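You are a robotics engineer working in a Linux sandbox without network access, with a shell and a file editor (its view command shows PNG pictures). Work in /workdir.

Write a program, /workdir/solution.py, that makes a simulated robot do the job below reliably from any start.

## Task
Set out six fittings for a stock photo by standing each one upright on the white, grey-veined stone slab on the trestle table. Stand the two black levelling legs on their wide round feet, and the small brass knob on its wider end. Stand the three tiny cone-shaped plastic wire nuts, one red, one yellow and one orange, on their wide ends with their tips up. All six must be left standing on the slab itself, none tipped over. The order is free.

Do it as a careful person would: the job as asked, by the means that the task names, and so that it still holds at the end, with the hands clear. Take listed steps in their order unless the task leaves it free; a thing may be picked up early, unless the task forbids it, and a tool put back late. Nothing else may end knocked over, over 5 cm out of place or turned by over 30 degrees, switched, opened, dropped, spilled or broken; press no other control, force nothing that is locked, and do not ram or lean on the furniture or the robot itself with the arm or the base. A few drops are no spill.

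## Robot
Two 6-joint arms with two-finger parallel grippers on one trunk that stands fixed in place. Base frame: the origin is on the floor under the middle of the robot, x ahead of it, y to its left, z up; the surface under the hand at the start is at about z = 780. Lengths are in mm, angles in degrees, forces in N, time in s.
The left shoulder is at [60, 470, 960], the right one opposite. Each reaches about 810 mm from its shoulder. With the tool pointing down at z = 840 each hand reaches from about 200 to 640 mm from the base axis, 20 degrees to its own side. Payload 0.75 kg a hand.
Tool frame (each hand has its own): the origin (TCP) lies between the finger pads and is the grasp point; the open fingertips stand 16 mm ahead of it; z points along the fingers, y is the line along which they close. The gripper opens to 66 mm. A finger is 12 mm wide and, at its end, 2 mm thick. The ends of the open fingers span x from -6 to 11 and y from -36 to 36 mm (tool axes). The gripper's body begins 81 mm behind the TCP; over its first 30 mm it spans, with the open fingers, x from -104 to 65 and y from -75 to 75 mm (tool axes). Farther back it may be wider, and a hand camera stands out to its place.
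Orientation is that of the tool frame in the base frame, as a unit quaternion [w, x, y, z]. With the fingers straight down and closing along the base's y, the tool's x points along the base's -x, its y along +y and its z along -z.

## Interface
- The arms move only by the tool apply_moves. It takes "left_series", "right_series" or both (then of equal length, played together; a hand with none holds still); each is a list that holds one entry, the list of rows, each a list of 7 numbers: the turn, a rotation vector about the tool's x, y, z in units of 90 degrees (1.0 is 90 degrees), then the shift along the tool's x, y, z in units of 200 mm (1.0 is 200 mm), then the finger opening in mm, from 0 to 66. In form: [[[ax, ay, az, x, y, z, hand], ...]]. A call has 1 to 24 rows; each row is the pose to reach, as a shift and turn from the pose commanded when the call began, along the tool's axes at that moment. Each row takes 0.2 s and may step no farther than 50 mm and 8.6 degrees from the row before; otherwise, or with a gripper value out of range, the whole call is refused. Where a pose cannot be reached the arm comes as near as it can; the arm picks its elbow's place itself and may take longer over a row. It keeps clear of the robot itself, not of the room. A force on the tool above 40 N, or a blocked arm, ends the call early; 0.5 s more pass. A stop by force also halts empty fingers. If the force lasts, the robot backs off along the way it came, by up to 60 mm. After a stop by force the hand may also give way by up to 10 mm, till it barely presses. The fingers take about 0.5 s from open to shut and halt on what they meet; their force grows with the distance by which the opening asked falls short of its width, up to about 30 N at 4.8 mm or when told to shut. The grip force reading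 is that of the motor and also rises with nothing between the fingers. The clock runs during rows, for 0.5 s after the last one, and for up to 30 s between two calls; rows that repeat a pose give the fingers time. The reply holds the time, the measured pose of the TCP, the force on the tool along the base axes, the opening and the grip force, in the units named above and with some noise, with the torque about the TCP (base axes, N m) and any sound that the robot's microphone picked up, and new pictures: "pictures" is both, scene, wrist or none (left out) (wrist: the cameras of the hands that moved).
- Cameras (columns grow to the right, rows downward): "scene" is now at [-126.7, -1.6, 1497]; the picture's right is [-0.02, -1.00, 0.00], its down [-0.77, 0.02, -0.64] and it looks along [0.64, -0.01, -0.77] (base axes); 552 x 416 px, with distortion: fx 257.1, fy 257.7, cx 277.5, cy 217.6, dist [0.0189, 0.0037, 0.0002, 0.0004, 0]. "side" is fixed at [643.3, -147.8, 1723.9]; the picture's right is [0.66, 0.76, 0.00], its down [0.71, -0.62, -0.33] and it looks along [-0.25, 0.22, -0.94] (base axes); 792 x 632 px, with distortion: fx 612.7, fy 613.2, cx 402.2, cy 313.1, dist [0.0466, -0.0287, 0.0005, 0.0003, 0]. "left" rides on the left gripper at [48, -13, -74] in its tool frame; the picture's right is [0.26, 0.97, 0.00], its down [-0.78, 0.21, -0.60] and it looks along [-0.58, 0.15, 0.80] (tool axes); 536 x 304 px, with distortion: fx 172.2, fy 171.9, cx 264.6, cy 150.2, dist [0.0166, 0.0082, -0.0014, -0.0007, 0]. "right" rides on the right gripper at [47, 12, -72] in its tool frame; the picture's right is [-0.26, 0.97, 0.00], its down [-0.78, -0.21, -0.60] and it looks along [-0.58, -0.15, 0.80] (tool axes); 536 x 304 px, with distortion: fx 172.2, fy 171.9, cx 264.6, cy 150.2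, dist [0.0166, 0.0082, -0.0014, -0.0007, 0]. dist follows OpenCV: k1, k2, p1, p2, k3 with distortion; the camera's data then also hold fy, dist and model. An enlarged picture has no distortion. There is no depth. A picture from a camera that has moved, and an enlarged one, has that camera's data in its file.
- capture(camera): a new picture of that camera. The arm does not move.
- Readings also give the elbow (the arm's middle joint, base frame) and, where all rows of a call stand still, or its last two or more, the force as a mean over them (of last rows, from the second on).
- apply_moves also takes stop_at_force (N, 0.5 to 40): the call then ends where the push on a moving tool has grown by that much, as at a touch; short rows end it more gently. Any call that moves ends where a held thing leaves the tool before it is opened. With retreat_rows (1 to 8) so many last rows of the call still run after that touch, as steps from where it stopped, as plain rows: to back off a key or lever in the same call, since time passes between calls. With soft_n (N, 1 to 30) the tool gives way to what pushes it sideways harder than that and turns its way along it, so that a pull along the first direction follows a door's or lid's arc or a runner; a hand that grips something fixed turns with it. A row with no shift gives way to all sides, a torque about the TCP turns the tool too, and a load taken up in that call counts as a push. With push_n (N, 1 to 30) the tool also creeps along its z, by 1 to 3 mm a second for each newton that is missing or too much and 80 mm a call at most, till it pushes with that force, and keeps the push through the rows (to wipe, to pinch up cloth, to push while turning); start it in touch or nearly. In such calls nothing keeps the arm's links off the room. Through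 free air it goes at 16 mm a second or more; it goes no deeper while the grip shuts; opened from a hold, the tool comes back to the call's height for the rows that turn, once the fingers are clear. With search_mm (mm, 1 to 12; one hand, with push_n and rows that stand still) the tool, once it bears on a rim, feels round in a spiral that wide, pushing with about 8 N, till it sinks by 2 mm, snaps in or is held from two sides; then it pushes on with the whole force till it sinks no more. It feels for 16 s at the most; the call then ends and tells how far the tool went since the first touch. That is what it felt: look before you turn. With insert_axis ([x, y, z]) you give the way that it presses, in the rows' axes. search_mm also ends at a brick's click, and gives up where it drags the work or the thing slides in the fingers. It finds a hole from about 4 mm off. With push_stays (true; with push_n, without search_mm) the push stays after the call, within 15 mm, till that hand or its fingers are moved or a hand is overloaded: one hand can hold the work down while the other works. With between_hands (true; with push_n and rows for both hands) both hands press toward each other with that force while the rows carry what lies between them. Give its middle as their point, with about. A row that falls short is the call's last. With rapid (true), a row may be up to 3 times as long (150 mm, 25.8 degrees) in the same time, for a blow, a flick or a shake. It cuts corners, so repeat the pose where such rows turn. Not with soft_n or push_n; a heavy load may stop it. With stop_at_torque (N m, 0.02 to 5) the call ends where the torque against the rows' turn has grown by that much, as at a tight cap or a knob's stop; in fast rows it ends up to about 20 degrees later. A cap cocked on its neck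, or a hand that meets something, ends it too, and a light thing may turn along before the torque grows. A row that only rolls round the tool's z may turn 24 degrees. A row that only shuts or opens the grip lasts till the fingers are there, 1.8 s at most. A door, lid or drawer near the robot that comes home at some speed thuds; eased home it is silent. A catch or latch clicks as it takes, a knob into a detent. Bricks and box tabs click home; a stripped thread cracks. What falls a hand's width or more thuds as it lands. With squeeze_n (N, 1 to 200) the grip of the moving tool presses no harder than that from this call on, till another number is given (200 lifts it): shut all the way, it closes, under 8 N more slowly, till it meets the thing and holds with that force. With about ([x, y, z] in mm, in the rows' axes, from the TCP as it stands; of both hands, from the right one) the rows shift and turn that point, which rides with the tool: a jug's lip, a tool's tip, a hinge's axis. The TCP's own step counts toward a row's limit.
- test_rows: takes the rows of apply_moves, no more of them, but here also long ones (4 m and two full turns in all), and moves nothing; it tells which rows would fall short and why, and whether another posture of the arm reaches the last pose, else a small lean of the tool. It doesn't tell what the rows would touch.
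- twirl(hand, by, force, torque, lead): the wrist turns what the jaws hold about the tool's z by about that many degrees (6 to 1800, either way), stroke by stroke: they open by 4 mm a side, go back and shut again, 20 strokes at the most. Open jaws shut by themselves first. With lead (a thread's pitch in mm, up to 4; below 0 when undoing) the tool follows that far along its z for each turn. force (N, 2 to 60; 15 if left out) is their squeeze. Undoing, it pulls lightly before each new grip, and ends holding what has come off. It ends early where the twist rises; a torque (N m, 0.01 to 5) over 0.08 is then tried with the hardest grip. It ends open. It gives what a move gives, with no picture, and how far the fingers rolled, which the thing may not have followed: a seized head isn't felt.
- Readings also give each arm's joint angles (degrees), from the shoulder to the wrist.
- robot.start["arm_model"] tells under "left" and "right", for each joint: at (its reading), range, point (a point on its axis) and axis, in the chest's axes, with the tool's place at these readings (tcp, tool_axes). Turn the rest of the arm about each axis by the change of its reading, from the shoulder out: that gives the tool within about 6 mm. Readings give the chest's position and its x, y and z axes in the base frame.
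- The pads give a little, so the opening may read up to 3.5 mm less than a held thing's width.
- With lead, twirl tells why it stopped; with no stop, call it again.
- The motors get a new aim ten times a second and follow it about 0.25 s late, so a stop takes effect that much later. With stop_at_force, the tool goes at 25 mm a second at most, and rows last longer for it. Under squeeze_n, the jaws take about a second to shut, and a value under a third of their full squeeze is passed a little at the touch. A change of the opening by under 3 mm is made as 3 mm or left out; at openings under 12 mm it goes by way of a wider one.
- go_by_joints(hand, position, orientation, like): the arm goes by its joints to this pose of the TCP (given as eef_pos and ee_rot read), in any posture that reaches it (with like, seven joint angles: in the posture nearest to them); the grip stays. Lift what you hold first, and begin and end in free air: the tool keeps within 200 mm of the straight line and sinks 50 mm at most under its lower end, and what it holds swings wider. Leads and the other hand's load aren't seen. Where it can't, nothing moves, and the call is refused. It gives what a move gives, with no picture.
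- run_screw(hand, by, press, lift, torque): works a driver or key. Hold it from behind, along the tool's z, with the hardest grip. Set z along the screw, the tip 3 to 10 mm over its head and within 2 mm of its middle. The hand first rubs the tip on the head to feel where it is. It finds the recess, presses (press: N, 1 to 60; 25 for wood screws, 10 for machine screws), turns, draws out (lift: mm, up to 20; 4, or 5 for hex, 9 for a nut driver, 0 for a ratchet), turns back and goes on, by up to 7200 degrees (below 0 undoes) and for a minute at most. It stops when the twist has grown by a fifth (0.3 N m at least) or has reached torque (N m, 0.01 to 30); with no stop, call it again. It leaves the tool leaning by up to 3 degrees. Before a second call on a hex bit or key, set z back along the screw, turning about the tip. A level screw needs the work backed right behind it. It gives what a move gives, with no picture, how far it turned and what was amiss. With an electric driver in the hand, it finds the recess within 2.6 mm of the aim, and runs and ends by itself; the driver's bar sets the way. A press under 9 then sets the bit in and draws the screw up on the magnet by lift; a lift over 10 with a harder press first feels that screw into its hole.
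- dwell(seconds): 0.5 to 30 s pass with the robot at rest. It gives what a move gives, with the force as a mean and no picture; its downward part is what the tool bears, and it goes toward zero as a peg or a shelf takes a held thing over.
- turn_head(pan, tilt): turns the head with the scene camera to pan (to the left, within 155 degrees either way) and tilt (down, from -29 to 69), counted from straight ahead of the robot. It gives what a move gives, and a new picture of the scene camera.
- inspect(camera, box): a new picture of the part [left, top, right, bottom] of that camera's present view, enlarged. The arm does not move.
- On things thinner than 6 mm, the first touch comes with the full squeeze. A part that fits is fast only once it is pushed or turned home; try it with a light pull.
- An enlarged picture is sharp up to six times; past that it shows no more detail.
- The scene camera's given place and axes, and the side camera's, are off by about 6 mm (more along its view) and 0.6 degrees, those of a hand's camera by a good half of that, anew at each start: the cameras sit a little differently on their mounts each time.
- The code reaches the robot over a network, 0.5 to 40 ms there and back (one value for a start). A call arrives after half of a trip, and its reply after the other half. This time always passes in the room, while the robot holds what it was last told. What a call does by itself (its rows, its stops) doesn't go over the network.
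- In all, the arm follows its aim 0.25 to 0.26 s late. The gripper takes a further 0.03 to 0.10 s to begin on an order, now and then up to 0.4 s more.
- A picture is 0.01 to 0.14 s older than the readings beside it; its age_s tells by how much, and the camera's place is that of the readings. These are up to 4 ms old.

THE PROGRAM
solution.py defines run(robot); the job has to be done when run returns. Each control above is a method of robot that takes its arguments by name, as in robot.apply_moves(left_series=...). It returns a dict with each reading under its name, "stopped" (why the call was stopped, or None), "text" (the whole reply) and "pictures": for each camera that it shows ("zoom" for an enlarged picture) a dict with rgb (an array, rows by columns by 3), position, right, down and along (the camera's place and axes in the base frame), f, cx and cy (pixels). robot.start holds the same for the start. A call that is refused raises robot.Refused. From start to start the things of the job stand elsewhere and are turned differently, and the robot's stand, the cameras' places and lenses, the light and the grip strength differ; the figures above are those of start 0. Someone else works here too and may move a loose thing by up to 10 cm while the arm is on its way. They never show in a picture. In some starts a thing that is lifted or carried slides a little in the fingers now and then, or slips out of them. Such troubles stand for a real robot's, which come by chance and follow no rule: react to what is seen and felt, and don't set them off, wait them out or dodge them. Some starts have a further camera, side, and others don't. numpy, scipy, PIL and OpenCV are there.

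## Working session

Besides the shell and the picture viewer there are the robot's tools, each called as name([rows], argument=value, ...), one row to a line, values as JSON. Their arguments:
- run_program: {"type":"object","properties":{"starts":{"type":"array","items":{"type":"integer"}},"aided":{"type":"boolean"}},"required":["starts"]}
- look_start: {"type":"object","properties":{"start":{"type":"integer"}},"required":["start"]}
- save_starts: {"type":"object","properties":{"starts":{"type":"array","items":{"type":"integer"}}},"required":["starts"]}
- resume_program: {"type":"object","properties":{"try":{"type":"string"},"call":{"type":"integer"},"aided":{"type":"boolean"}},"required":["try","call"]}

Start 0 reads:
t: 0.0
left_eef_pos: [367.0, 200.4, 1011.6]
left_ee_rot: [-0.005, 0.0, 1.0, 0.005]
left_contact_force: [-0.5, 0.5, 0.0]
left_torque: [-0.01, 0.01, 0.0]
left_gripper_width: 66.0
left_gripper_force: 0.1
left_joint angles: [41.3, 10.5, 0.0, 85.8, 0.1, 84.5, 41.2]
left_elbow: [144.9, 395.1, 1243.9]
right_eef_pos: [341.4, -92.9, 1013.1]
right_ee_rot: [-0.004, -0.001, 1.0, -0.006]
right_contact_force: [0.5, 1.3, -0.5]
right_torque: [0.0, 0.03, -0.01]
right_gripper_width: 66.0
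right_gripper_force: 0.1
right_joint angles: [53.3, 23.3, 0.0, 66.5, 0.0, 91.0, 53.1]
right_elbow: [164.2, -331.0, 1211.9]
chest position: [0.1, -0.2, 960.0]
chest axes: [[1.0, 0.0, 0.0], [0.0, 1.0, 0.0], [0.0, 0.0, 1.0]]
head pan, tilt: [-1.2, 50.5]
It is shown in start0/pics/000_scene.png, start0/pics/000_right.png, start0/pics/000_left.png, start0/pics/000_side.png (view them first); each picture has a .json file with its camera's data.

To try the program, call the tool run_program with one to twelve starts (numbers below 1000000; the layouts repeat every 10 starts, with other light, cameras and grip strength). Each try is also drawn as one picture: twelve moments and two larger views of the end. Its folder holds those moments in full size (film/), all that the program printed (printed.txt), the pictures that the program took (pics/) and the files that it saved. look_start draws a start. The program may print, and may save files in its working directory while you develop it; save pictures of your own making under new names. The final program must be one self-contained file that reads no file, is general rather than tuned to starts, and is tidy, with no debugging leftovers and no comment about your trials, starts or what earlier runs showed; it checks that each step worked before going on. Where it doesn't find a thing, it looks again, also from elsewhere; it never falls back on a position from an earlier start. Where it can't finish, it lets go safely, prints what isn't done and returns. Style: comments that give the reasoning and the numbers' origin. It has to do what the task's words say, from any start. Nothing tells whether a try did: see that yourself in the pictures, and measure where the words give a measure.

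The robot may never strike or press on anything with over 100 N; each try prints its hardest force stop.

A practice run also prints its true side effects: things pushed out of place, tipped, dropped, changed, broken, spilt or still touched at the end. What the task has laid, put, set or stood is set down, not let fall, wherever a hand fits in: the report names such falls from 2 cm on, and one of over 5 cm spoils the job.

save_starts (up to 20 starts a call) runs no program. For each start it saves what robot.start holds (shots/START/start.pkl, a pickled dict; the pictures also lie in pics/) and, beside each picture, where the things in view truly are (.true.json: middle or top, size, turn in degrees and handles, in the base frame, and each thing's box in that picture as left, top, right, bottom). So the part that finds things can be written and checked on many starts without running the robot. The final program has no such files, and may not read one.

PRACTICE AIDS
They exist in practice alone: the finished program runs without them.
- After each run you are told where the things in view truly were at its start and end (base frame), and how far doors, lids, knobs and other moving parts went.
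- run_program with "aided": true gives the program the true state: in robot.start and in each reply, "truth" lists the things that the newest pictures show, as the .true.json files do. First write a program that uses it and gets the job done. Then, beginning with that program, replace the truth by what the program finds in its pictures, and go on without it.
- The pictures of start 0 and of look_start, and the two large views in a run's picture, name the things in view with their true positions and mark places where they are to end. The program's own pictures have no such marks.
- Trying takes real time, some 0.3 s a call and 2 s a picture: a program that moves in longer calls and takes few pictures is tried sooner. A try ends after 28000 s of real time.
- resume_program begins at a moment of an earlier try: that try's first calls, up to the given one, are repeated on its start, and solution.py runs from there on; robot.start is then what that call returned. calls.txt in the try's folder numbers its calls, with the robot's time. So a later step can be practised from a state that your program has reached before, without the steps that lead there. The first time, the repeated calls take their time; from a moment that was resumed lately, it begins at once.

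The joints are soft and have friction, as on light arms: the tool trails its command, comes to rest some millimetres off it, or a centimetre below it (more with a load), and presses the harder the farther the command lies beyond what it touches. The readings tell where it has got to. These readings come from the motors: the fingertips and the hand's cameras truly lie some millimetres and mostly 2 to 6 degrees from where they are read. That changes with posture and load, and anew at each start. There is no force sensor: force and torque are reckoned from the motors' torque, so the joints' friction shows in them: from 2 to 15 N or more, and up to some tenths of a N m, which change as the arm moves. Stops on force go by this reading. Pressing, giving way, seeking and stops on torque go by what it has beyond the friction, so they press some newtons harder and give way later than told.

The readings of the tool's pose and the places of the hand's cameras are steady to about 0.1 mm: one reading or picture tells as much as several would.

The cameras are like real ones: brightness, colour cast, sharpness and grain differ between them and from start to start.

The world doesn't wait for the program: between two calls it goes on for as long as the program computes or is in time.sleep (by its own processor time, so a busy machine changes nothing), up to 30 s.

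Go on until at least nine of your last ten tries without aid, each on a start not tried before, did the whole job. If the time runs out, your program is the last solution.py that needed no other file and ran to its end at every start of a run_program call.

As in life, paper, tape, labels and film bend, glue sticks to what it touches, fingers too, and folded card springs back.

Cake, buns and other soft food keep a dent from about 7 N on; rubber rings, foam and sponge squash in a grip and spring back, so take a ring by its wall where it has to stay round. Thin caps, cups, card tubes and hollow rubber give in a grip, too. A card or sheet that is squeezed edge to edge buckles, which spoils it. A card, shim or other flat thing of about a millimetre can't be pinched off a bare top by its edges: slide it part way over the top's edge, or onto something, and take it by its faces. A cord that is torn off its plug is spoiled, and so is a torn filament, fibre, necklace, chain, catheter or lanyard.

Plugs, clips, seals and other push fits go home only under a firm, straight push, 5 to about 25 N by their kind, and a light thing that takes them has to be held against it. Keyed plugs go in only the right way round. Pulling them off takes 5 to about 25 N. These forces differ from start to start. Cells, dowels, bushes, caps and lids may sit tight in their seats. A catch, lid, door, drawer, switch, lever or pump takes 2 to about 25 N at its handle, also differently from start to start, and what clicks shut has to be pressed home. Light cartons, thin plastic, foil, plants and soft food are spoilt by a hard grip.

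```bash
cd /workdir; ls -laR . | head -60; for f in start0/pics/*.json; do echo $f; cat $f; echo; done; nproc; free -g; python3 -c "import cv2, scipy, numpy, sys; print(sys.version, cv2.__version__, scipy.__version__, numpy.__version__)"; pip list 2>/dev/null
```

```text
.:
total 16
drwxr-xr-x  4 agent agent 4096 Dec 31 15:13 .
drwxr-xr-x 22 root  root  4096 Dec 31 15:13 ..
drwxr-xr-x  2 agent agent 4096 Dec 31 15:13 pics
drwxr-xr-x  3 agent agent 4096 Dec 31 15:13 start0

./pics:
total 8
drwxr-xr-x 2 agent agent 4096 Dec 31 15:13 .
drwxr-xr-x 4 agent agent 4096 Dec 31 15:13 ..

./start0:
total 12
drwxr-xr-x 3 agent agent 4096 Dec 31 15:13 .
drwxr-xr-x 4 agent agent 4096 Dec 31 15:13 ..
drwxr-xr-x 2 agent agent 4096 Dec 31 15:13 pics

./start0/pics:
total 1388
drwxr-xr-x 2 agent agent   4096 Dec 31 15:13 .
drwxr-xr-x 3 agent agent   4096 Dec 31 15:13 ..
-rw-r--r-- 1 agent agent    274 Jan  1  1970 000_left.json
-rw-r--r-- 1 agent agent 267134 Jan  1  1970 000_left.png
-rw-r--r-- 1 agent agent    277 Jan  1  1970 000_right.json
-rw-r--r-- 1 agent agent 215957 Jan  1  1970 000_right.png
-rw-r--r-- 1 agent agent    273 Jan  1  1970 000_scene.json
-rw-r--r-- 1 agent agent 337466 Jan  1  1970 000_scene.png
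-rw-r--r-- 1 agent agent    273 Jan  1  1970 000_side.json
-rw-r--r-- 1 agent agent 565722 Jan  1  1970 000_side.png
start0/pics/000_left.json
{"position": [319.7, 187.2, 1085.6], "right": [-0.2572, 0.9663, 0.0123], "down": [0.782, 0.2005, 0.5901], "along": [0.5677, 0.1614, -0.8072], "f": 172.2, "cx": 264.6, "cy": 150.2, "fy": 171.9, "dist": [0.0166, 0.0082, -0.0014, -0.0007, 0], "model": "radial", "age_s": 0.017}
start0/pics/000_right.json
{"position": [294.6, -79.1, 1085.7], "right": [0.2531, 0.9674, -0.0119], "down": [0.7814, -0.1972, 0.5921], "along": [0.5704, -0.1591, -0.8057], "f": 172.2, "cx": 264.6, "cy": 150.2, "fy": 171.9, "dist": [0.0166, 0.0082, -0.0014, -0.0007, 0], "model": "radial", "age_s": 0.038}
start0/pics/000_scene.json
{"position": [-126.7, -1.6, 1497.0], "right": [-0.0202, -0.9998, 0.0], "down": [-0.771, 0.0156, -0.6367], "along": [0.6366, -0.0128, -0.7711], "f": 257.1, "cx": 277.5, "cy": 217.6, "fy": 257.7, "dist": [0.0189, 0.0037, 0.0002, 0.0004, 0], "model": "radial", "age_s": 0.038}
start0/pics/000_side.json
{"position": [643.3, -147.8, 1723.9], "right": [0.6552, 0.7555, 0.0], "down": [0.7134, -0.6187, -0.3291], "along": [-0.2486, 0.2156, -0.9443], "f": 612.7, "cx": 402.2, "cy": 313.1, "fy": 613.2, "dist": [0.0466, -0.0287, 0.0005, 0.0003, 0], "model": "radial", "age_s": 0.06}
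2
               total        used        free      shared  buff/cache   available
Mem:               3           0           3           0           0           3
Swap:              0           0           0
3.13.15 (main, Aug  5 2026, 12:25:43) [GCC 15.3.0] 4.12.0 1.16.1 2.3.5
```

View /workdir/start0/pics/000_scene.png

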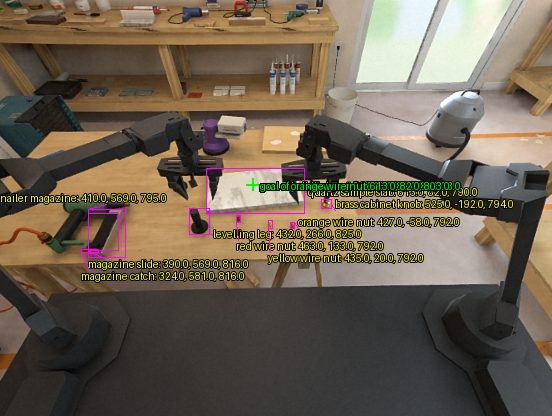

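View /workdir/start0/pics/000_side.png

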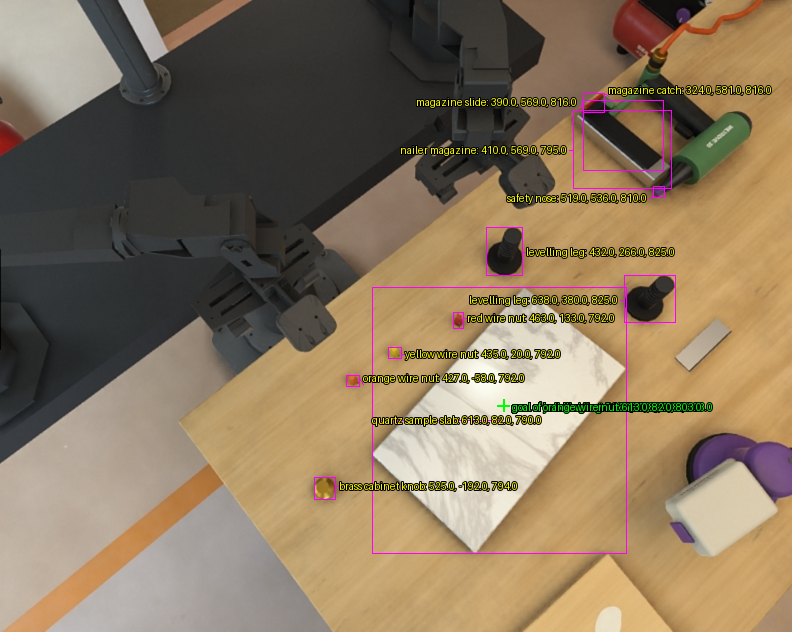

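View /workdir/start0/pics/000_left.png

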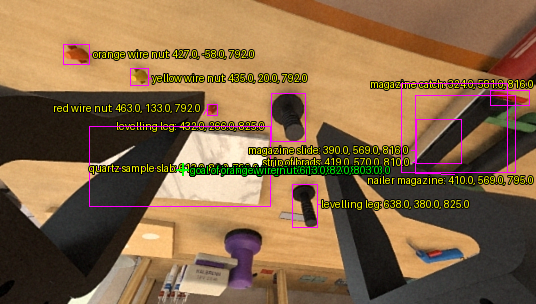

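View /workdir/start0/pics/000_right.png

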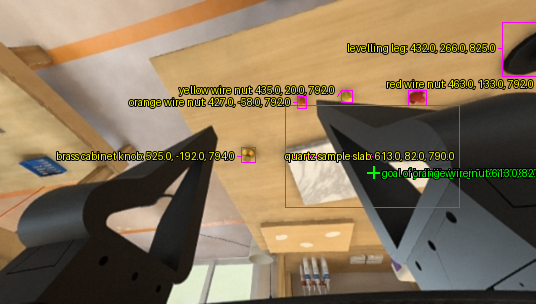

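save_starts(starts=[0,1,2,3,4,5,6,7,8,9,10,11,12,13,14,15,16,17,18,19])

```text
shots/0: start.pkl, pics/000_scene.true.json, pics/000_right.true.json, pics/000_left.true.json, pics/000_side.true.json
shots/1: start.pkl, pics/000_scene.true.json, pics/000_right.true.json, pics/000_left.true.json, pics/000_side.true.json
shots/2: start.pkl, pics/000_scene.true.json, pics/000_right.true.json, pics/000_left.true.json, pics/000_side.true.json
shots/3: start.pkl, pics/000_scene.true.json, pics/000_right.true.json, pics/000_left.true.json, pics/000_side.true.json
shots/4: start.pkl, pics/000_scene.true.json, pics/000_right.true.json, pics/000_left.true.json, pics/000_side.true.json
shots/5: start.pkl, pics/000_scene.true.json, pics/000_right.true.json, pics/000_left.true.json, pics/000_side.true.json
shots/6: start.pkl, pics/000_scene.true.json, pics/000_right.true.json, pics/000_left.true.json, pics/000_side.true.json
shots/7: start.pkl, pics/000_scene.true.json, pics/000_right.true.json, pics/000_left.true.json, pics/000_side.true.json
shots/8: start.pkl, pics/000_scene.true.json, pics/000_right.true.json, pics/000_left.true.json, pics/000_side.true.json
shots/9: start.pkl, pics/000_scene.true.json, pics/000_right.true.json, pics/000_left.true.json, pics/000_side.true.json
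shots/10: start.pkl, pics/000_scene.true.json, pics/000_right.true.json, pics/000_left.true.json, pics/000_side.true.json
shots/11: start.pkl, pics/000_scene.true.json, pics/000_right.true.json, pics/000_left.true.json, pics/000_side.true.json
shots/12: start.pkl, pics/000_scene.true.json, pics/000_right.true.json, pics/000_left.true.json, pics/000_side.true.json
shots/13: start.pkl, pics/000_scene.true.json, pics/000_right.true.json, pics/000_left.true.json, pics/000_side.true.json
shots/14: start.pkl, pics/000_scene.true.json, pics/000_right.true.json, pics/000_left.true.json, pics/000_side.true.json
shots/15: start.pkl, pics/000_scene.true.json, pics/000_right.true.json, pics/000_left.true.json, pics/000_side.true.json
shots/16: start.pkl, pics/000_scene.true.json, pics/000_right.true.json, pics/000_left.true.json, pics/000_side.true.json
shots/17: start.pkl, pics/000_scene.true.json, pics/000_right.true.json, pics/000_left.true.json, pics/000_side.true.json
shots/18: start.pkl, pics/000_scene.true.json, pics/000_right.true.json, pics/000_left.true.json, pics/000_side.true.json
shots/19: start.pkl, pics/000_scene.true.json, pics/000_right.true.json, pics/000_left.true.json, pics/000_side.true.json
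```

```bash
cd /workdir; ls -R shots/0; cat shots/0/pics/000_side.true.json; echo; python3 -c "
import pickle,pprint,numpy as np
d=pickle.load(open('shots/0/start.pkl','rb'))
for k,v in d.items():
    if k=='pictures':
        for c,p in v.items(): print(c,{a:(b.shape if a=='rgb' else b) for a,b in p.items()})
    else: print(k); pprint.pprint(v,width=200)
"
```

```text
shots/0:
pics
start.pkl

shots/0/pics:
000_left.json
000_left.png
000_left.true.json
000_right.json
000_right.png
000_right.true.json
000_scene.json
000_scene.png
000_scene.true.json
000_side.json
000_side.png
000_side.true.json
{"time_s": 0.0, "things": [{"name": "levelling leg", "centre": [432.0, 266.0, 825.0], "size": [60.0, 60.0, 90.0], "yaw": 84.0, "tilt": 0, "foot_top_z": [780.0, 870.0], "box": [486, 227, 522, 275]}, {"name": "quartz sample slab", "centre": [613.0, 82.0, 790.0], "size": [360.0, 200.0, 20.0], "yaw": -83.0, "tilt": 0, "foot_top_z": [780.0, 800.0], "box": [372, 287, 626, 553]}, {"name": "levelling leg", "centre": [638.0, 380.0, 825.0], "size": [60.0, 60.0, 90.0], "yaw": -98.0, "tilt": 0, "foot_top_z": [780.0, 870.0], "box": [624, 275, 675, 322]}, {"name": "brass cabinet knob", "centre": [525.0, -192.0, 794.0], "size": [31.0, 29.0, 28.0], "yaw": -102.0, "tilt": 0, "foot_top_z": [780.0, 808.0], "box": [314, 477, 335, 499]}, {"name": "red wire nut", "centre": [463.0, 133.0, 792.0], "size": [18.0, 14.0, 24.0], "yaw": 146.0, "tilt": 0, "foot_top_z": [780.0, 804.0], "box": [453, 312, 463, 328]}, {"name": "yellow wire nut", "centre": [435.0, 20.0, 792.0], "size": [18.0, 14.0, 24.0], "yaw": -162.0, "tilt": 0, "foot_top_z": [780.0, 804.0], "box": [388, 347, 401, 358]}, {"name": "orange wire nut", "centre": [427.0, -58.0, 792.0], "size": [18.0, 14.0, 24.0], "yaw": 23.0, "tilt": 0, "foot_top_z":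 [780.0, 804.0], "box": [346, 375, 359, 386]}, {"name": "magazine slide", "centre": [390.0, 569.0, 816.0], "handles": [[337.0, 570.0, 824.0]], "moves": "slides", "axis": [-1.0, 0.0, -0.02], "now": 0.0, "shut_open": [0.0, 125.0], "box": [583, 100, 663, 170]}, {"name": "safety nose", "centre": [519.0, 536.0, 810.0], "moves": "slides", "axis": [0.0, 1.0, 0.0], "now": -0.0, "shut_open": [0.0, 6.0], "box": [653, 186, 664, 197]}, {"name": "strip of brads", "centre": [419.0, 570.0, 810.0], "size": [30.0, 100.0, 3.0], "yaw": 90.0, "tilt": 1, "foot_top_z": [807.0, 813.0]}, {"name": "magazine catch", "centre": [324.0, 581.0, 816.0], "handles": [[324.0, 570.0, 816.0]], "moves": "turns", "axis": [-1.0, 0.0, -0.02], "pivot": [324.0, 599.0, 816.0], "now": -0.0, "shut_open": [0.0, 90.0], "box": [583, 93, 604, 112]}, {"name": "nailer magazine", "centre": [410.0, 569.0, 795.0], "moves": "slides", "axis": [-1.0, 0.0, -0.02], "now": -0.0, "shut_open": [0.0, 0.0], "box": [573, 110, 671, 188]}]}
stopped
None
text
('t: 0.0\n'
 'left_eef_pos: [367.0, 200.4, 1011.6]\n'
 'left_ee_rot: [-0.005, 0.0, 1.0, 0.005]\n'
 'left_contact_force: [-0.5, 0.5, 0.0]\n'
 'left_torque: [-0.01, 0.01, 0.0]\n'
 'left_gripper_width: 66.0\n'
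 'left_gripper_force: 0.1\n'
 'left_joint angles: [41.3, 10.5, 0.0, 85.8, 0.1, 84.5, 41.2]\n'
 'left_elbow: [144.9, 395.1, 1243.9]\n'
 'right_eef_pos: [341.4, -92.9, 1013.1]\n'
 'right_ee_rot: [-0.004, -0.001, 1.0, -0.006]\n'
 'right_contact_force: [0.5, 1.3, -0.5]\n'
 'right_torque: [0.0, 0.03, -0.01]\n'
 'right_gripper_width: 66.0\n'
 'right_gripper_force: 0.1\n'
 'right_joint angles: [53.3, 23.3, 0.0, 66.5, 0.0, 91.0, 53.1]\n'
 'right_elbow: [164.2, -331.0, 1211.9]\n'
 'chest position: [0.1, -0.2, 960.0]\n'
 'chest axes: [[1.0, 0.0, 0.0], [0.0, 1.0, 0.0], [0.0, 0.0, 1.0]]\n'
 'head pan, tilt: [-1.2, 50.5]')
t
0.0
left_eef_pos
[367.0, 200.4, 1011.6]
left_ee_rot
[-0.005, 0.0, 1.0, 0.005]
left_contact_force
[-0.5, 0.5, 0.0]
left_torque
[-0.01, 0.01, 0.0]
left_gripper_width
66.0
left_gripper_force
0.1
left_joint angles
[41.3, 10.5, 0.0, 85.8, 0.1, 84.5, 41.2]
left_elbow
[144.9, 395.1, 1243.9]
right_eef_pos
[341.4, -92.9, 1013.1]
right_ee_rot
[-0.004, -0.001, 1.0, -0.006]
right_contact_force
[0.5, 1.3, -0.5]
right_torque
[0.0, 0.03, -0.01]
right_gripper_width
66.0
right_gripper_force
0.1
right_joint angles
[53.3, 23.3, 0.0, 66.5, 0.0, 91.0, 53.1]
right_elbow
[164.2, -331.0, 1211.9]
chest position
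[0.1, -0.2, 960.0]
chest axes
[[1.0, 0.0, 0.0], [0.0, 1.0, 0.0], [0.0, 0.0, 1.0]]
head pan, tilt
[-1.2, 50.5]
scene {'position': array([-126.7,   -1.6, 1497. ]), 'right': array([-0.0202, -0.9998,  0.    ]), 'down': array([-0.771 ,  0.0156, -0.6367]), 'along': array([ 0.6366, -0.0128, -0.7711]), 'f': 257.1, 'cx': 277.5, 'cy': 217.6, 'fy': 257.7, 'dist': array([0.0189, 0.0037, 0.0002, 0.0004, 0.    ]), 'model': 'radial', 'age_s': 0.038, 'rgb': (416, 552, 3)}
right {'position': array([ 294.6,  -79.1, 1085.7]), 'right': array([ 0.2531,  0.9674, -0.0119]), 'down': array([ 0.7814, -0.1972,  0.5921]), 'along': array([ 0.5704, -0.1591, -0.8057]), 'f': 172.2, 'cx': 264.6, 'cy': 150.2, 'fy': 171.9, 'dist': array([ 0.0166,  0.0082, -0.0014, -0.0007,  0.    ]), 'model': 'radial', 'age_s': 0.038, 'rgb': (304, 536, 3)}
left {'position': array([ 319.7,  187.2, 1085.6]), 'right': array([-0.2572,  0.9663,  0.0123]), 'down': array([0.782 , 0.2005, 0.5901]), 'along': array([ 0.5677,  0.1614, -0.8072]), 'f': 172.2, 'cx': 264.6, 'cy': 150.2, 'fy': 171.9, 'dist': array([ 0.0166,  0.0082, -0.0014, -0.0007,  0.    ]), 'model': 'radial', 'age_s': 0.017, 'rgb': (304, 536, 3)}
side {'position': array([ 643.3, -147.8, 1723.9]), 'right': array([0.6552, 0.7555, 0.    ]), 'down': array([ 0.7134, -0.6187, -0.3291]), 'along': array([-0.2486,  0.2156, -0.9443]), 'f': 612.7, 'cx': 402.2, 'cy': 313.1, 'fy': 613.2, 'dist': array([ 0.0466, -0.0287,  0.0005,  0.0003,  0.    ]), 'model': 'radial', 'age_s': 0.06, 'rgb': (632, 792, 3)}
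arm_model
{'left': {'at': [41.25, 10.5, 0.0, 85.8, 0.07, 84.53, 41.17],
          'axis': [[0.0, 0.0, -1.0], [0.6594, 0.7518, 0.0], [0.0, 0.0, 0.0], [0.6594, 0.7518, 0.0], [-0.7473, 0.6554, 0.1097], [0.6592, 0.7519, -0.0013], [0.0118, -0.0086, 0.9999]],
          'point': [[60.0, 470.0, -48.0], [60.0, 470.0, 0.0], [60.0, 470.0, 0.0], [145.1, 395.3, 284.1], [294.6, 264.3, 262.2], [369.3, 198.7, 251.2], [368.1, 199.6, 146.5]],
          'range': [[-175.0, 175.0], [-104.0, 70.0], [0.0, 0.0], [2.0, 178.0], [-175.0, 175.0], [-105.0, 126.0], [-175.0, 175.0]],
          'slides': [False, False, False, False, False, False, False],
          'tcp': [367.0, 200.5, 51.5],
          'tool_axes': [[-0.9999, 0.0004, 0.011], [0.0005, 1.0, 0.0086], [-0.011, 0.0086, -0.9999]]},
 'right': {'at': [53.26, 23.3, 0.0, 66.52, 0.04, 91.03, 53.15],
           'axis': [[0.0, 0.0, 1.0], [-0.8013, 0.5983, 0.0], [0.0, 0.0, 0.0], [-0.8013, 0.5983, 0.0], [0.5983, 0.8013, 0.0031], [-0.8013, 0.5983, 0.0007], [-0.0095, -0.0115, -0.9999]],
           'point': [[60.0, -470.0, -48.1], [60.0, -470.0, 0.0], [60.0, -470.0, 0.0], [163.7, -331.1, 252.0], [283.3, -170.8, 252.6], [343.2, -90.7, 252.9], [342.2, -91.9, 148.2]],
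           'range': [[-175.0, 175.0], [-104.0, 70.0], [0.0, 0.0], [2.0, 178.0], [-175.0, 175.0], [-105.0, 126.0], [-175.0, 175.0]],
           'slides': [False, False, False, False, False, False, False],
           'tcp': [341.4, -93.0, 53.2],
           'tool_axes': [[-1.0, -0.0011, 0.0087], [-0.0012, 0.9999, -0.0115], [-0.0087, -0.0115, -0.9999]]}}
```

```bash
cd /workdir; cat > summ.py <<'E'
import pickle,json,glob,sys
for s in range(20):
    d=pickle.load(open(f'shots/{s}/start.pkl','rb'))
    print('==',s,list(d['pictures']), d['left_eef_pos'],d['right_eef_pos'],d['head pan, tilt'], {c:(p['rgb'].shape[:2],p['f']) for c,p in d['pictures'].items()}, d['pictures']['side']['position'] if 'side' in d['pictures'] else None)
    seen={}
    for f in glob.glob(f'shots/{s}/pics/*.true.json'):
        for t in json.load(open(f))['things']:
            seen[(t['name'],tuple(t['centre']))]=t
    for k,t in sorted(seen.items()):
        if 'size' in t: print('   ',k[0],t['centre'],t['size'],t['yaw'],t['tilt'],t['foot_top_z'])
E
python3 summ.py
```

```text
== 0 ['scene', 'right', 'left', 'side'] [367.0, 200.4, 1011.6] [341.4, -92.9, 1013.1] [-1.2, 50.5] {'scene': ((416, 552), 257.1), 'right': ((304, 536), 172.2), 'left': ((304, 536), 172.2), 'side': ((632, 792), 612.7)} [ 643.3 -147.8 1723.9]
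    brass cabinet knob [525.0, -192.0, 794.0] [31.0, 29.0, 28.0] -102.0 0 [780.0, 808.0]
    levelling leg [432.0, 266.0, 825.0] [60.0, 60.0, 90.0] 84.0 0 [780.0, 870.0]
    levelling leg [638.0, 380.0, 825.0] [60.0, 60.0, 90.0] -98.0 0 [780.0, 870.0]
    orange wire nut [427.0, -58.0, 792.0] [18.0, 14.0, 24.0] 23.0 0 [780.0, 804.0]
    quartz sample slab [613.0, 82.0, 790.0] [360.0, 200.0, 20.0] -83.0 0 [780.0, 800.0]
    red wire nut [463.0, 133.0, 792.0] [18.0, 14.0, 24.0] 146.0 0 [780.0, 804.0]
    strip of brads [419.0, 570.0, 810.0] [30.0, 100.0, 3.0] 90.0 1 [807.0, 813.0]
    yellow wire nut [435.0, 20.0, 792.0] [18.0, 14.0, 24.0] -162.0 0 [780.0, 804.0]
== 1 ['scene', 'right', 'left', 'side'] [362.1, 210.8, 1061.6] [335.9, -111.5, 1013.1] [18.4, 47.9] {'scene': ((416, 552), 228.1), 'right': ((304, 536), 172.2), 'left': ((304, 536), 172.2), 'side': ((632, 792), 741.1)} [ 625.1  240.3 1734.2]
    brass cabinet knob [436.0, -55.0, 794.0] [31.0, 29.0, 28.0] 159.0 0 [780.0, 808.0]
    levelling leg [341.0, 26.0, 825.0] [60.0, 60.0, 90.0] -173.0 0 [780.0, 870.0]
    levelling leg [369.0, 323.0, 825.0] [60.0, 60.0, 90.0] 177.0 0 [780.0, 870.0]
    orange wire nut [384.0, -179.0, 792.0] [18.0, 14.0, 24.0] -46.0 0 [780.0, 804.0]
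    quartz sample slab [577.0, 62.0, 790.0] [360.0, 200.0, 20.0] 89.0 0 [780.0, 800.0]
    red wire nut [418.0, 73.0, 792.0] [18.0, 14.0, 24.0] 20.0 0 [780.0, 804.0]
    spare strip of brads [634.0, 350.0, 782.0] [30.0, 100.0, 3.0] -180.0 0 [780.0, 783.0]
    yellow wire nut [340.0, -115.0, 792.0] [18.0, 14.0, 24.0] -130.0 0 [780.0, 804.0]
== 2 ['scene', 'right', 'left', 'side'] [307.5, 176.0, 1061.0] [337.1, -106.5, 995.5] [0.6, 57.1] {'scene': ((416, 552), 257.9), 'right': ((304, 536), 172.2), 'left': ((304, 536), 172.2), 'side': ((632, 792), 727.2)} [ 526.3  141.8 1794.8]
    brass cabinet knob [457.0, -225.0, 794.0] [31.0, 29.0, 28.0] -100.0 0 [780.0, 808.0]
    levelling leg [359.0, 257.0, 825.0] [60.0, 60.0, 90.0] 26.0 0 [780.0, 870.0]
    levelling leg [422.0, 356.0, 825.0] [60.0, 60.0, 90.0] -153.0 0 [780.0, 870.0]
    orange wire nut [335.0, -53.0, 792.0] [18.0, 14.0, 24.0] -56.0 0 [780.0, 804.0]
    quartz sample slab [640.0, 60.0, 790.0] [360.0, 200.0, 20.0] 90.0 0 [780.0, 800.0]
    red wire nut [513.0, 195.0, 792.0] [18.0, 14.0, 24.0] 48.0 0 [780.0, 804.0]
    yellow wire nut [555.0, -193.0, 792.0] [18.0, 14.0, 24.0] 138.0 0 [780.0, 804.0]
== 3 ['scene', 'right', 'left', 'side'] [418.7, 231.8, 1010.5] [277.2, -84.1, 1076.1] [2.4, 50.9] {'scene': ((416, 552), 267.8), 'right': ((304, 536), 172.2), 'left': ((304, 536), 172.2), 'side': ((632, 792), 664.7)} [ 561.6  189.9 1772.7]
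    brass cabinet knob [563.0, -219.0, 794.0] [31.0, 29.0, 28.0] 3.0 0 [780.0, 808.0]
    levelling leg [419.0, 275.0, 825.0] [60.0, 60.0, 90.0] 160.0 0 [780.0, 870.0]
    levelling leg [434.0, 77.0, 825.0] [60.0, 60.0, 90.0] 59.0 0 [780.0, 870.0]
    orange wire nut [324.0, -103.0, 792.0] [18.0, 14.0, 24.0] -116.0 0 [780.0, 804.0]
    quartz sample slab [663.0, 97.0, 790.0] [360.0, 200.0, 20.0] 92.0 0 [780.0, 800.0]
    red wire nut [325.0, 38.0, 792.0] [18.0, 14.0, 24.0] -16.0 0 [780.0, 804.0]
    spare strip of brads [700.0, 350.0, 782.0] [30.0, 100.0, 3.0] -180.0 0 [780.0, 783.0]
    strip of brads [419.0, 570.0, 810.0] [30.0, 100.0, 3.0] 90.0 1 [807.0, 813.0]
    yellow wire nut [438.0, -120.0, 792.0] [18.0, 14.0, 24.0] 13.0 0 [780.0, 804.0]
== 4 ['scene', 'right', 'left', 'side'] [367.7, 200.0, 993.3] [346.9, -69.7, 1016.4] [-4.4, 50.5] {'scene': ((416, 552), 266.3), 'right': ((304, 536), 172.2), 'left': ((304, 536), 172.2), 'side': ((632, 792), 617.9)} [ 672.9 -102.5 1736.8]
    brass cabinet knob [589.0, -171.0, 794.0] [31.0, 29.0, 28.0] 78.0 0 [780.0, 808.0]
    levelling leg [419.0, 132.0, 825.0] [60.0, 60.0, 90.0] -33.0 0 [780.0, 870.0]
    levelling leg [504.0, 330.0, 825.0] [60.0, 60.0, 90.0] 114.0 0 [780.0, 870.0]
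    orange wire nut [409.0, -17.0, 792.0] [18.0, 14.0, 24.0] -171.0 0 [780.0, 804.0]
    quartz sample slab [659.0, 84.0, 790.0] [360.0, 200.0, 20.0] -93.0 0 [780.0, 800.0]
    red wire nut [488.0, 143.0, 792.0] [18.0, 14.0, 24.0] -61.0 0 [780.0, 804.0]
    yellow wire nut [386.0, -124.0, 792.0] [18.0, 14.0, 24.0] -54.0 0 [780.0, 804.0]
== 5 ['scene', 'right', 'left', 'side'] [336.8, 307.5, 1036.6] [288.0, -33.8, 1047.8] [9.9, 49.7] {'scene': ((416, 552), 236.9), 'right': ((304, 536), 172.2), 'left': ((304, 536), 172.2), 'side': ((632, 792), 593.6)} [ 538.9   54.3 1767.2]
    brass cabinet knob [505.0, -103.0, 794.0] [31.0, 29.0, 28.0] -12.0 0 [780.0, 808.0]
    levelling leg [349.0, 380.0, 825.0] [60.0, 60.0, 90.0] 102.0 0 [780.0, 870.0]
    levelling leg [493.0, 318.0, 825.0] [60.0, 60.0, 90.0] 101.0 0 [780.0, 870.0]
    orange wire nut [311.0, 62.0, 792.0] [18.0, 14.0, 24.0] -49.0 0 [780.0, 804.0]
    quartz sample slab [640.0, 182.0, 790.0] [360.0, 200.0, 20.0] 90.0 0 [780.0, 800.0]
    red wire nut [369.0, 233.0, 792.0] [18.0, 14.0, 24.0] -111.0 0 [780.0, 804.0]
    yellow wire nut [356.0, 26.0, 792.0] [18.0, 14.0, 24.0] -132.0 0 [780.0, 804.0]
== 6 ['scene', 'right', 'left', 'side'] [309.0, 173.0, 1056.8] [378.2, -179.7, 1007.3] [2.7, 42.4] {'scene': ((416, 552), 295.6), 'right': ((304, 536), 172.2), 'left': ((304, 536), 172.2), 'side': ((632, 792), 672.9)} [ 522.8  359.9 1738.8]
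    brass cabinet knob [645.0, -202.0, 794.0] [31.0, 29.0, 28.0] -70.0 0 [780.0, 808.0]
    levelling leg [421.0, 347.0, 825.0] [60.0, 60.0, 90.0] 160.0 0 [780.0, 870.0]
    levelling leg [438.0, 57.0, 825.0] [60.0, 60.0, 90.0] -155.0 0 [780.0, 870.0]
    orange wire nut [504.0, -12.0, 792.0] [18.0, 14.0, 24.0] 12.0 0 [780.0, 804.0]
    quartz sample slab [640.0, 64.0, 790.0] [360.0, 200.0, 20.0] 90.0 0 [780.0, 800.0]
    red wire nut [470.0, -62.0, 792.0] [18.0, 14.0, 24.0] -30.0 0 [780.0, 804.0]
    yellow wire nut [393.0, -181.0, 792.0] [18.0, 14.0, 24.0] -48.0 0 [780.0, 804.0]
== 7 ['scene', 'right', 'left', 'side'] [362.4, 261.0, 1055.8] [280.9, -70.4, 1064.6] [4.0, 47.6] {'scene': ((416, 552), 269.6), 'right': ((304, 536), 172.2), 'left': ((304, 536), 172.2), 'side': ((632, 792), 718.9)} [ 520.4  138.4 1797.5]
    brass cabinet knob [554.0, -188.0, 794.0] [31.0, 29.0, 28.0] 157.0 0 [780.0, 808.0]
    levelling leg [372.0, 230.0, 825.0] [60.0, 60.0, 90.0] 49.0 0 [780.0, 870.0]
    levelling leg [438.0, 455.0, 825.0] [60.0, 60.0, 90.0] 107.0 0 [780.0, 870.0]
    orange wire nut [324.0, 71.0, 792.0] [18.0, 14.0, 24.0] -176.0 0 [780.0, 804.0]
    quartz sample slab [588.0, 97.0, 790.0] [360.0, 200.0, 20.0] 85.0 0 [780.0, 800.0]
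    red wire nut [422.0, 120.0, 792.0] [18.0, 14.0, 24.0] 16.0 0 [780.0, 804.0]
    spare strip of brads [652.0, 400.0, 782.0] [30.0, 100.0, 3.0] -180.0 0 [780.0, 783.0]
    yellow wire nut [449.0, -143.0, 792.0] [18.0, 14.0, 24.0] 28.0 0 [780.0, 804.0]
== 8 ['scene', 'right', 'left', 'side'] [288.0, 36.3, 1061.1] [394.2, -343.8, 1027.1] [-2.6, 39.7] {'scene': ((416, 552), 255.5), 'right': ((304, 536), 172.2), 'left': ((304, 536), 172.2), 'side': ((632, 792), 686.9)} [ 476.4  104.5 1790.8]
    brass cabinet knob [536.0, -375.0, 794.0] [31.0, 29.0, 28.0] -108.0 0 [780.0, 808.0]
    levelling leg [366.0, 64.0, 825.0] [60.0, 60.0, 90.0] 76.0 0 [780.0, 870.0]
    levelling leg [476.0, 187.0, 825.0] [60.0, 60.0, 90.0] -98.0 0 [780.0, 870.0]
    orange wire nut [345.0, -185.0, 792.0] [18.0, 14.0, 24.0] 163.0 0 [780.0, 804.0]
    quartz sample slab [661.0, -86.0, 790.0] [360.0, 200.0, 20.0] 84.0 0 [780.0, 800.0]
    red wire nut [469.0, -261.0, 792.0] [18.0, 14.0, 24.0] 137.0 0 [780.0, 804.0]
    yellow wire nut [490.0, -359.0, 792.0] [18.0, 14.0, 24.0] 148.0 0 [780.0, 804.0]
== 9 ['scene', 'right', 'left', 'side'] [413.4, 325.1, 1007.0] [353.5, -23.7, 1001.0] [14.7, 50.8] {'scene': ((416, 552), 212.6), 'right': ((304, 536), 172.2), 'left': ((304, 536), 172.2), 'side': ((632, 792), 844.9)} [ 226.3 -123.6 2135.1]
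    brass cabinet knob [404.0, -115.0, 794.0] [31.0, 29.0, 28.0] 179.0 0 [780.0, 808.0]
    levelling leg [336.0, 485.0, 825.0] [60.0, 60.0, 90.0] 174.0 0 [780.0, 870.0]
    levelling leg [410.0, 333.0, 825.0] [60.0, 60.0, 90.0] 145.0 0 [780.0, 870.0]
    orange wire nut [356.0, -90.0, 792.0] [18.0, 14.0, 24.0] -83.0 0 [780.0, 804.0]
    quartz sample slab [573.0, 150.0, 790.0] [360.0, 200.0, 20.0] 90.0 0 [780.0, 800.0]
    red wire nut [325.0, 176.0, 792.0] [18.0, 14.0, 24.0] -108.0 0 [780.0, 804.0]
    spare strip of brads [633.0, 450.0, 782.0] [30.0, 100.0, 3.0] -180.0 0 [780.0, 783.0]
    strip of brads [419.0, 620.0, 810.0] [30.0, 100.0, 3.0] 90.0 1 [807.0, 813.0]
    yellow wire nut [438.0, -20.0, 792.0] [18.0, 14.0, 24.0] 74.0 0 [780.0, 804.0]
== 10 ['scene', 'right', 'left', 'side'] [457.7, 312.9, 1013.5] [340.4, -97.2, 1047.4] [6.7, 42.5] {'scene': ((416, 552), 283.2), 'right': ((304, 536), 172.2), 'left': ((304, 536), 172.2), 'side': ((632, 792), 844.9)} [ 571.2  113.4 2125.1]
    air hose coupler [348.0, 700.0, 854.0] [24.0, 24.0, 30.0] -90.0 1 [839.0, 869.0]
    brad nailer [439.0, 638.0, 808.0] [185.0, 221.0, 60.0] -90.0 1 [776.0, 841.0]
    brass cabinet knob [525.0, -192.0, 794.0] [31.0, 29.0, 28.0] -102.0 0 [780.0, 808.0]
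    levelling leg [432.0, 266.0, 825.0] [60.0, 60.0, 90.0] 84.0 0 [780.0, 870.0]
    levelling leg [638.0, 380.0, 825.0] [60.0, 60.0, 90.0] -98.0 0 [780.0, 870.0]
    orange wire nut [427.0, -58.0, 792.0] [18.0, 14.0, 24.0] 23.0 0 [780.0, 804.0]
    quartz sample slab [613.0, 82.0, 790.0] [360.0, 200.0, 20.0] -83.0 0 [780.0, 800.0]
    red wire nut [463.0, 133.0, 792.0] [18.0, 14.0, 24.0] 146.0 0 [780.0, 804.0]
    spare strip of brads [745.0, 400.0, 782.0] [30.0, 100.0, 3.0] -180.0 0 [780.0, 783.0]
    yellow wire nut [435.0, 20.0, 792.0] [18.0, 14.0, 24.0] -162.0 0 [780.0, 804.0]
== 11 ['scene', 'right', 'left', 'side'] [355.7, 221.1, 1060.6] [279.0, -79.3, 1063.5] [19.4, 46.3] {'scene': ((416, 552), 275.4), 'right': ((304, 536), 172.2), 'left': ((304, 536), 172.2), 'side': ((632, 792), 844.9)} [ 415.7  336.5 2107. ]
    brass cabinet knob [436.0, -55.0, 794.0] [31.0, 29.0, 28.0] 159.0 0 [780.0, 808.0]
    levelling leg [341.0, 26.0, 825.0] [60.0, 60.0, 90.0] -173.0 0 [780.0, 870.0]
    levelling leg [369.0, 323.0, 825.0] [60.0, 60.0, 90.0] 177.0 0 [780.0, 870.0]
    orange wire nut [384.0, -179.0, 792.0] [18.0, 14.0, 24.0] -46.0 0 [780.0, 804.0]
    quartz sample slab [577.0, 62.0, 790.0] [360.0, 200.0, 20.0] 89.0 0 [780.0, 800.0]
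    red wire nut [418.0, 73.0, 792.0] [18.0, 14.0, 24.0] 20.0 0 [780.0, 804.0]
    spare strip of brads [634.0, 350.0, 782.0] [30.0, 100.0, 3.0] -180.0 0 [780.0, 783.0]
    yellow wire nut [340.0, -115.0, 792.0] [18.0, 14.0, 24.0] -130.0 0 [780.0, 804.0]
== 12 ['scene', 'right', 'left', 'side'] [309.3, 173.3, 1088.0] [332.2, -122.2, 1016.5] [18.0, 60.1] {'scene': ((416, 552), 229.4), 'right': ((304, 536), 172.2), 'left': ((304, 536), 172.2), 'side': ((632, 792), 641.1)} [ 511.4  328.1 1759.6]
    brass cabinet knob [457.0, -225.0, 794.0] [31.0, 29.0, 28.0] -100.0 0 [780.0, 808.0]
    levelling leg [359.0, 257.0, 825.0] [60.0, 60.0, 90.0] 26.0 0 [780.0, 870.0]
    levelling leg [422.0, 356.0, 825.0] [60.0, 60.0, 90.0] -153.0 0 [780.0, 870.0]
    orange wire nut [335.0, -53.0, 792.0] [18.0, 14.0, 24.0] -56.0 0 [780.0, 804.0]
    quartz sample slab [640.0, 60.0, 790.0] [360.0, 200.0, 20.0] 90.0 0 [780.0, 800.0]
    red wire nut [513.0, 195.0, 792.0] [18.0, 14.0, 24.0] 48.0 0 [780.0, 804.0]
    yellow wire nut [555.0, -193.0, 792.0] [18.0, 14.0, 24.0] 138.0 0 [780.0, 804.0]
== 13 ['scene', 'right', 'left', 'side'] [365.4, 204.1, 1052.4] [340.2, -96.9, 1007.9] [-2.5, 49.5] {'scene': ((416, 552), 264.4), 'right': ((304, 536), 172.2), 'left': ((304, 536), 172.2), 'side': ((632, 792), 844.9)} [ 580.9   64.6 2137.1]
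    brass cabinet knob [563.0, -219.0, 794.0] [31.0, 29.0, 28.0] 3.0 0 [780.0, 808.0]
    levelling leg [419.0, 275.0, 825.0] [60.0, 60.0, 90.0] 160.0 0 [780.0, 870.0]
    levelling leg [434.0, 77.0, 825.0] [60.0, 60.0, 90.0] 59.0 0 [780.0, 870.0]
    orange wire nut [324.0, -103.0, 792.0] [18.0, 14.0, 24.0] -116.0 0 [780.0, 804.0]
    quartz sample slab [663.0, 97.0, 790.0] [360.0, 200.0, 20.0] 92.0 0 [780.0, 800.0]
    red wire nut [325.0, 38.0, 792.0] [18.0, 14.0, 24.0] -16.0 0 [780.0, 804.0]
    strip of brads [419.0, 570.0, 810.0] [30.0, 100.0, 3.0] 90.0 1 [807.0, 813.0]
    yellow wire nut [438.0, -120.0, 792.0] [18.0, 14.0, 24.0] 13.0 0 [780.0, 804.0]
== 14 ['scene', 'right', 'left', 'side'] [381.9, 170.7, 994.3] [345.2, -76.3, 969.9] [10.5, 48.1] {'scene': ((416, 552), 248.5), 'right': ((304, 536), 172.2), 'left': ((304, 536), 172.2), 'side': ((632, 792), 727.3)} [ 691.2  129.4 1752.9]
    brass cabinet knob [589.0, -171.0, 794.0] [31.0, 29.0, 28.0] 78.0 0 [780.0, 808.0]
    levelling leg [419.0, 132.0, 825.0] [60.0, 60.0, 90.0] -33.0 0 [780.0, 870.0]
    levelling leg [504.0, 330.0, 825.0] [60.0, 60.0, 90.0] 114.0 0 [780.0, 870.0]
    orange wire nut [409.0, -17.0, 792.0] [18.0, 14.0, 24.0] -171.0 0 [780.0, 804.0]
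    quartz sample slab [659.0, 84.0, 790.0] [360.0, 200.0, 20.0] -93.0 0 [780.0, 800.0]
    red wire nut [488.0, 143.0, 792.0] [18.0, 14.0, 24.0] -61.0 0 [780.0, 804.0]
    yellow wire nut [386.0, -124.0, 792.0] [18.0, 14.0, 24.0] -54.0 0 [780.0, 804.0]
== 15 ['scene', 'right', 'left', 'side'] [406.4, 351.7, 1000.2] [353.4, -14.1, 968.1] [22.0, 53.1] {'scene': ((416, 552), 268.0), 'right': ((304, 536), 172.2), 'left': ((304, 536), 172.2), 'side': ((632, 792), 844.9)} [  73.2   31.2 2078.2]
    air hose coupler [348.0, 750.0, 854.0] [24.0, 24.0, 30.0] -90.0 1 [839.0, 869.0]
    brad nailer [439.0, 688.0, 808.0] [185.0, 221.0, 60.0] -90.0 1 [776.0, 841.0]
    brass cabinet knob [505.0, -103.0, 794.0] [31.0, 29.0, 28.0] -12.0 0 [780.0, 808.0]
    levelling leg [349.0, 380.0, 825.0] [60.0, 60.0, 90.0] 102.0 0 [780.0, 870.0]
    levelling leg [493.0, 318.0, 825.0] [60.0, 60.0, 90.0] 101.0 0 [780.0, 870.0]
    orange wire nut [311.0, 62.0, 792.0] [18.0, 14.0, 24.0] -49.0 0 [780.0, 804.0]
    quartz sample slab [640.0, 182.0, 790.0] [360.0, 200.0, 20.0] 90.0 0 [780.0, 800.0]
    red wire nut [369.0, 233.0, 792.0] [18.0, 14.0, 24.0] -111.0 0 [780.0, 804.0]
    spare strip of brads [700.0, 482.0, 782.0] [30.0, 100.0, 3.0] -180.0 0 [780.0, 783.0]
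    strip of brads [419.0, 620.0, 810.0] [30.0, 100.0, 3.0] 90.0 1 [807.0, 813.0]
    yellow wire nut [356.0, 26.0, 792.0] [18.0, 14.0, 24.0] -132.0 0 [780.0, 804.0]
== 16 ['scene', 'right', 'left', 'side'] [330.4, 127.9, 1045.3] [375.4, -184.5, 994.7] [-4.3, 54.5] {'scene': ((416, 552), 247.2), 'right': ((304, 536), 172.2), 'left': ((304, 536), 172.2), 'side': ((632, 792), 680.7)} [ 760.8   -7.8 1728.9]
    brass cabinet knob [645.0, -202.0, 794.0] [31.0, 29.0, 28.0] -70.0 0 [780.0, 808.0]
    levelling leg [421.0, 347.0, 825.0] [60.0, 60.0, 90.0] 160.0 0 [780.0, 870.0]
    levelling leg [438.0, 57.0, 825.0] [60.0, 60.0, 90.0] -155.0 0 [780.0, 870.0]
    orange wire nut [504.0, -12.0, 792.0] [18.0, 14.0, 24.0] 12.0 0 [780.0, 804.0]
    quartz sample slab [640.0, 64.0, 790.0] [360.0, 200.0, 20.0] 90.0 0 [780.0, 800.0]
    red wire nut [470.0, -62.0, 792.0] [18.0, 14.0, 24.0] -30.0 0 [780.0, 804.0]
    yellow wire nut [393.0, -181.0, 792.0] [18.0, 14.0, 24.0] -48.0 0 [780.0, 804.0]
== 17 ['scene', 'right', 'left', 'side'] [364.9, 294.0, 1099.4] [346.0, -75.1, 1006.0] [5.7, 44.9] {'scene': ((416, 552), 256.7), 'right': ((304, 536), 172.2), 'left': ((304, 536), 172.2), 'side': ((632, 792), 616.1)} [ 716.3   26.1 1736.5]
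    brass cabinet knob [554.0, -188.0, 794.0] [31.0, 29.0, 28.0] 157.0 0 [780.0, 808.0]
    levelling leg [372.0, 230.0, 825.0] [60.0, 60.0, 90.0] 49.0 0 [780.0, 870.0]
    levelling leg [438.0, 455.0, 825.0] [60.0, 60.0, 90.0] 107.0 0 [780.0, 870.0]
    orange wire nut [324.0, 71.0, 792.0] [18.0, 14.0, 24.0] -176.0 0 [780.0, 804.0]
    quartz sample slab [588.0, 97.0, 790.0] [360.0, 200.0, 20.0] 85.0 0 [780.0, 800.0]
    red wire nut [422.0, 120.0, 792.0] [18.0, 14.0, 24.0] 16.0 0 [780.0, 804.0]
    spare strip of brads [652.0, 400.0, 782.0] [30.0, 100.0, 3.0] -180.0 0 [780.0, 783.0]
    yellow wire nut [449.0, -143.0, 792.0] [18.0, 14.0, 24.0] 28.0 0 [780.0, 804.0]
== 18 ['scene', 'right', 'left', 'side'] [346.0, 74.4, 970.1] [354.4, -316.1, 1098.1] [-15.5, 53.3] {'scene': ((416, 552), 216.4), 'right': ((304, 536), 172.2), 'left': ((304, 536), 172.2), 'side': ((632, 792), 684.1)} [ 493.   -20.2 1809. ]
    brass cabinet knob [536.0, -375.0, 794.0] [31.0, 29.0, 28.0] -108.0 0 [780.0, 808.0]
    levelling leg [366.0, 64.0, 825.0] [60.0, 60.0, 90.0] 76.0 0 [780.0, 870.0]
    levelling leg [476.0, 187.0, 825.0] [60.0, 60.0, 90.0] -98.0 0 [780.0, 870.0]
    orange wire nut [345.0, -185.0, 792.0] [18.0, 14.0, 24.0] 163.0 0 [780.0, 804.0]
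    quartz sample slab [661.0, -86.0, 790.0] [360.0, 200.0, 20.0] 84.0 0 [780.0, 800.0]
    red wire nut [469.0, -261.0, 792.0] [18.0, 14.0, 24.0] 137.0 0 [780.0, 804.0]
    spare strip of brads [700.0, 163.0, 782.0] [30.0, 100.0, 3.0] -180.0 0 [780.0, 783.0]
    strip of brads [419.0, 420.0, 810.0] [30.0, 100.0, 3.0] 90.0 1 [807.0, 813.0]
    yellow wire nut [490.0, -359.0, 792.0] [18.0, 14.0, 24.0] 148.0 0 [780.0, 804.0]
== 19 ['scene', 'right', 'left', 'side'] [443.8, 397.5, 1008.6] [289.0, -25.5, 1058.1] [12.3, 58.5] {'scene': ((416, 552), 257.5), 'right': ((304, 536), 172.2), 'left': ((304, 536), 172.2), 'side': ((632, 792), 844.9)} [ 600.9 -204.9 2101.4]
    air hose coupler [348.0, 750.0, 854.0] [24.0, 24.0, 30.0] -90.0 1 [839.0, 869.0]
    brad nailer [439.0, 688.0, 808.0] [185.0, 221.0, 60.0] -90.0 1 [776.0, 841.0]
    brass cabinet knob [404.0, -115.0, 794.0] [31.0, 29.0, 28.0] 179.0 0 [780.0, 808.0]
    levelling leg [336.0, 485.0, 825.0] [60.0, 60.0, 90.0] 174.0 0 [780.0, 870.0]
    levelling leg [410.0, 333.0, 825.0] [60.0, 60.0, 90.0] 145.0 0 [780.0, 870.0]
    orange wire nut [356.0, -90.0, 792.0] [18.0, 14.0, 24.0] -83.0 0 [780.0, 804.0]
    quartz sample slab [573.0, 150.0, 790.0] [360.0, 200.0, 20.0] 90.0 0 [780.0, 800.0]
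    red wire nut [325.0, 176.0, 792.0] [18.0, 14.0, 24.0] -108.0 0 [780.0, 804.0]
    spare strip of brads [633.0, 450.0, 782.0] [30.0, 100.0, 3.0] -180.0 0 [780.0, 783.0]
    yellow wire nut [438.0, -20.0, 792.0] [18.0, 14.0, 24.0] 74.0 0 [780.0, 804.0]
```

```bash
cd /workdir; cat > mont.py <<'E'
import pickle,json,glob,sys,cv2,numpy as np
def load(s): return pickle.load(open(f'shots/{s}/start.pkl','rb'))
rows=[]
for s in range(10):
    d=load(s)
    im=d['pictures']['side']['rgb']
    rows.append(cv2.resize(im,(594,474),interpolation=cv2.INTER_AREA))
m=np.vstack([np.hstack(rows[0:3]),np.hstack(rows[3:6])])
cv2.imwrite('/tmp/m1.png',m[...,::-1])
m=np.vstack([np.hstack(rows[6:8]),np.hstack(rows[8:10])])
cv2.imwrite('/tmp/m2.png',m[...,::-1])
# crops
out=[]
for s in range(0,10):
    d=load(s); r=[]
    for nm in ['brass cabinet knob','red wire nut','yellow wire nut','orange wire nut','levelling leg']:
      for c in ['side','right' if nm!='levelling leg' else 'left']:
        T=json.load(open(f'shots/{s}/pics/000_{c}.true.json'))['things']
        t=[t for t in T if t['name']==nm and 'box' in t]
        if not t: r.append(np.zeros((150,150,3),np.uint8)); continue
        b=t[0]['box']; cx,cy=(b[0]+b[2])//2,(b[1]+b[3])//2; h=max(b[2]-b[0],b[3]-b[1])//2+6
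        im=cv2.copyMakeBorder(d['pictures'][c]['rgb'],100,100,100,100,cv2.BORDER_CONSTANT)
        r.append(cv2.resize(im[cy-h+100:cy+h+100,cx-h+100:cx+h+100],(150,150),interpolation=cv2.INTER_CUBIC))
    out.append(np.hstack(r))
cv2.imwrite('/tmp/m3.png',np.vstack(out)[...,::-1])
E
python3 mont.py
```

```text
(no output)
```

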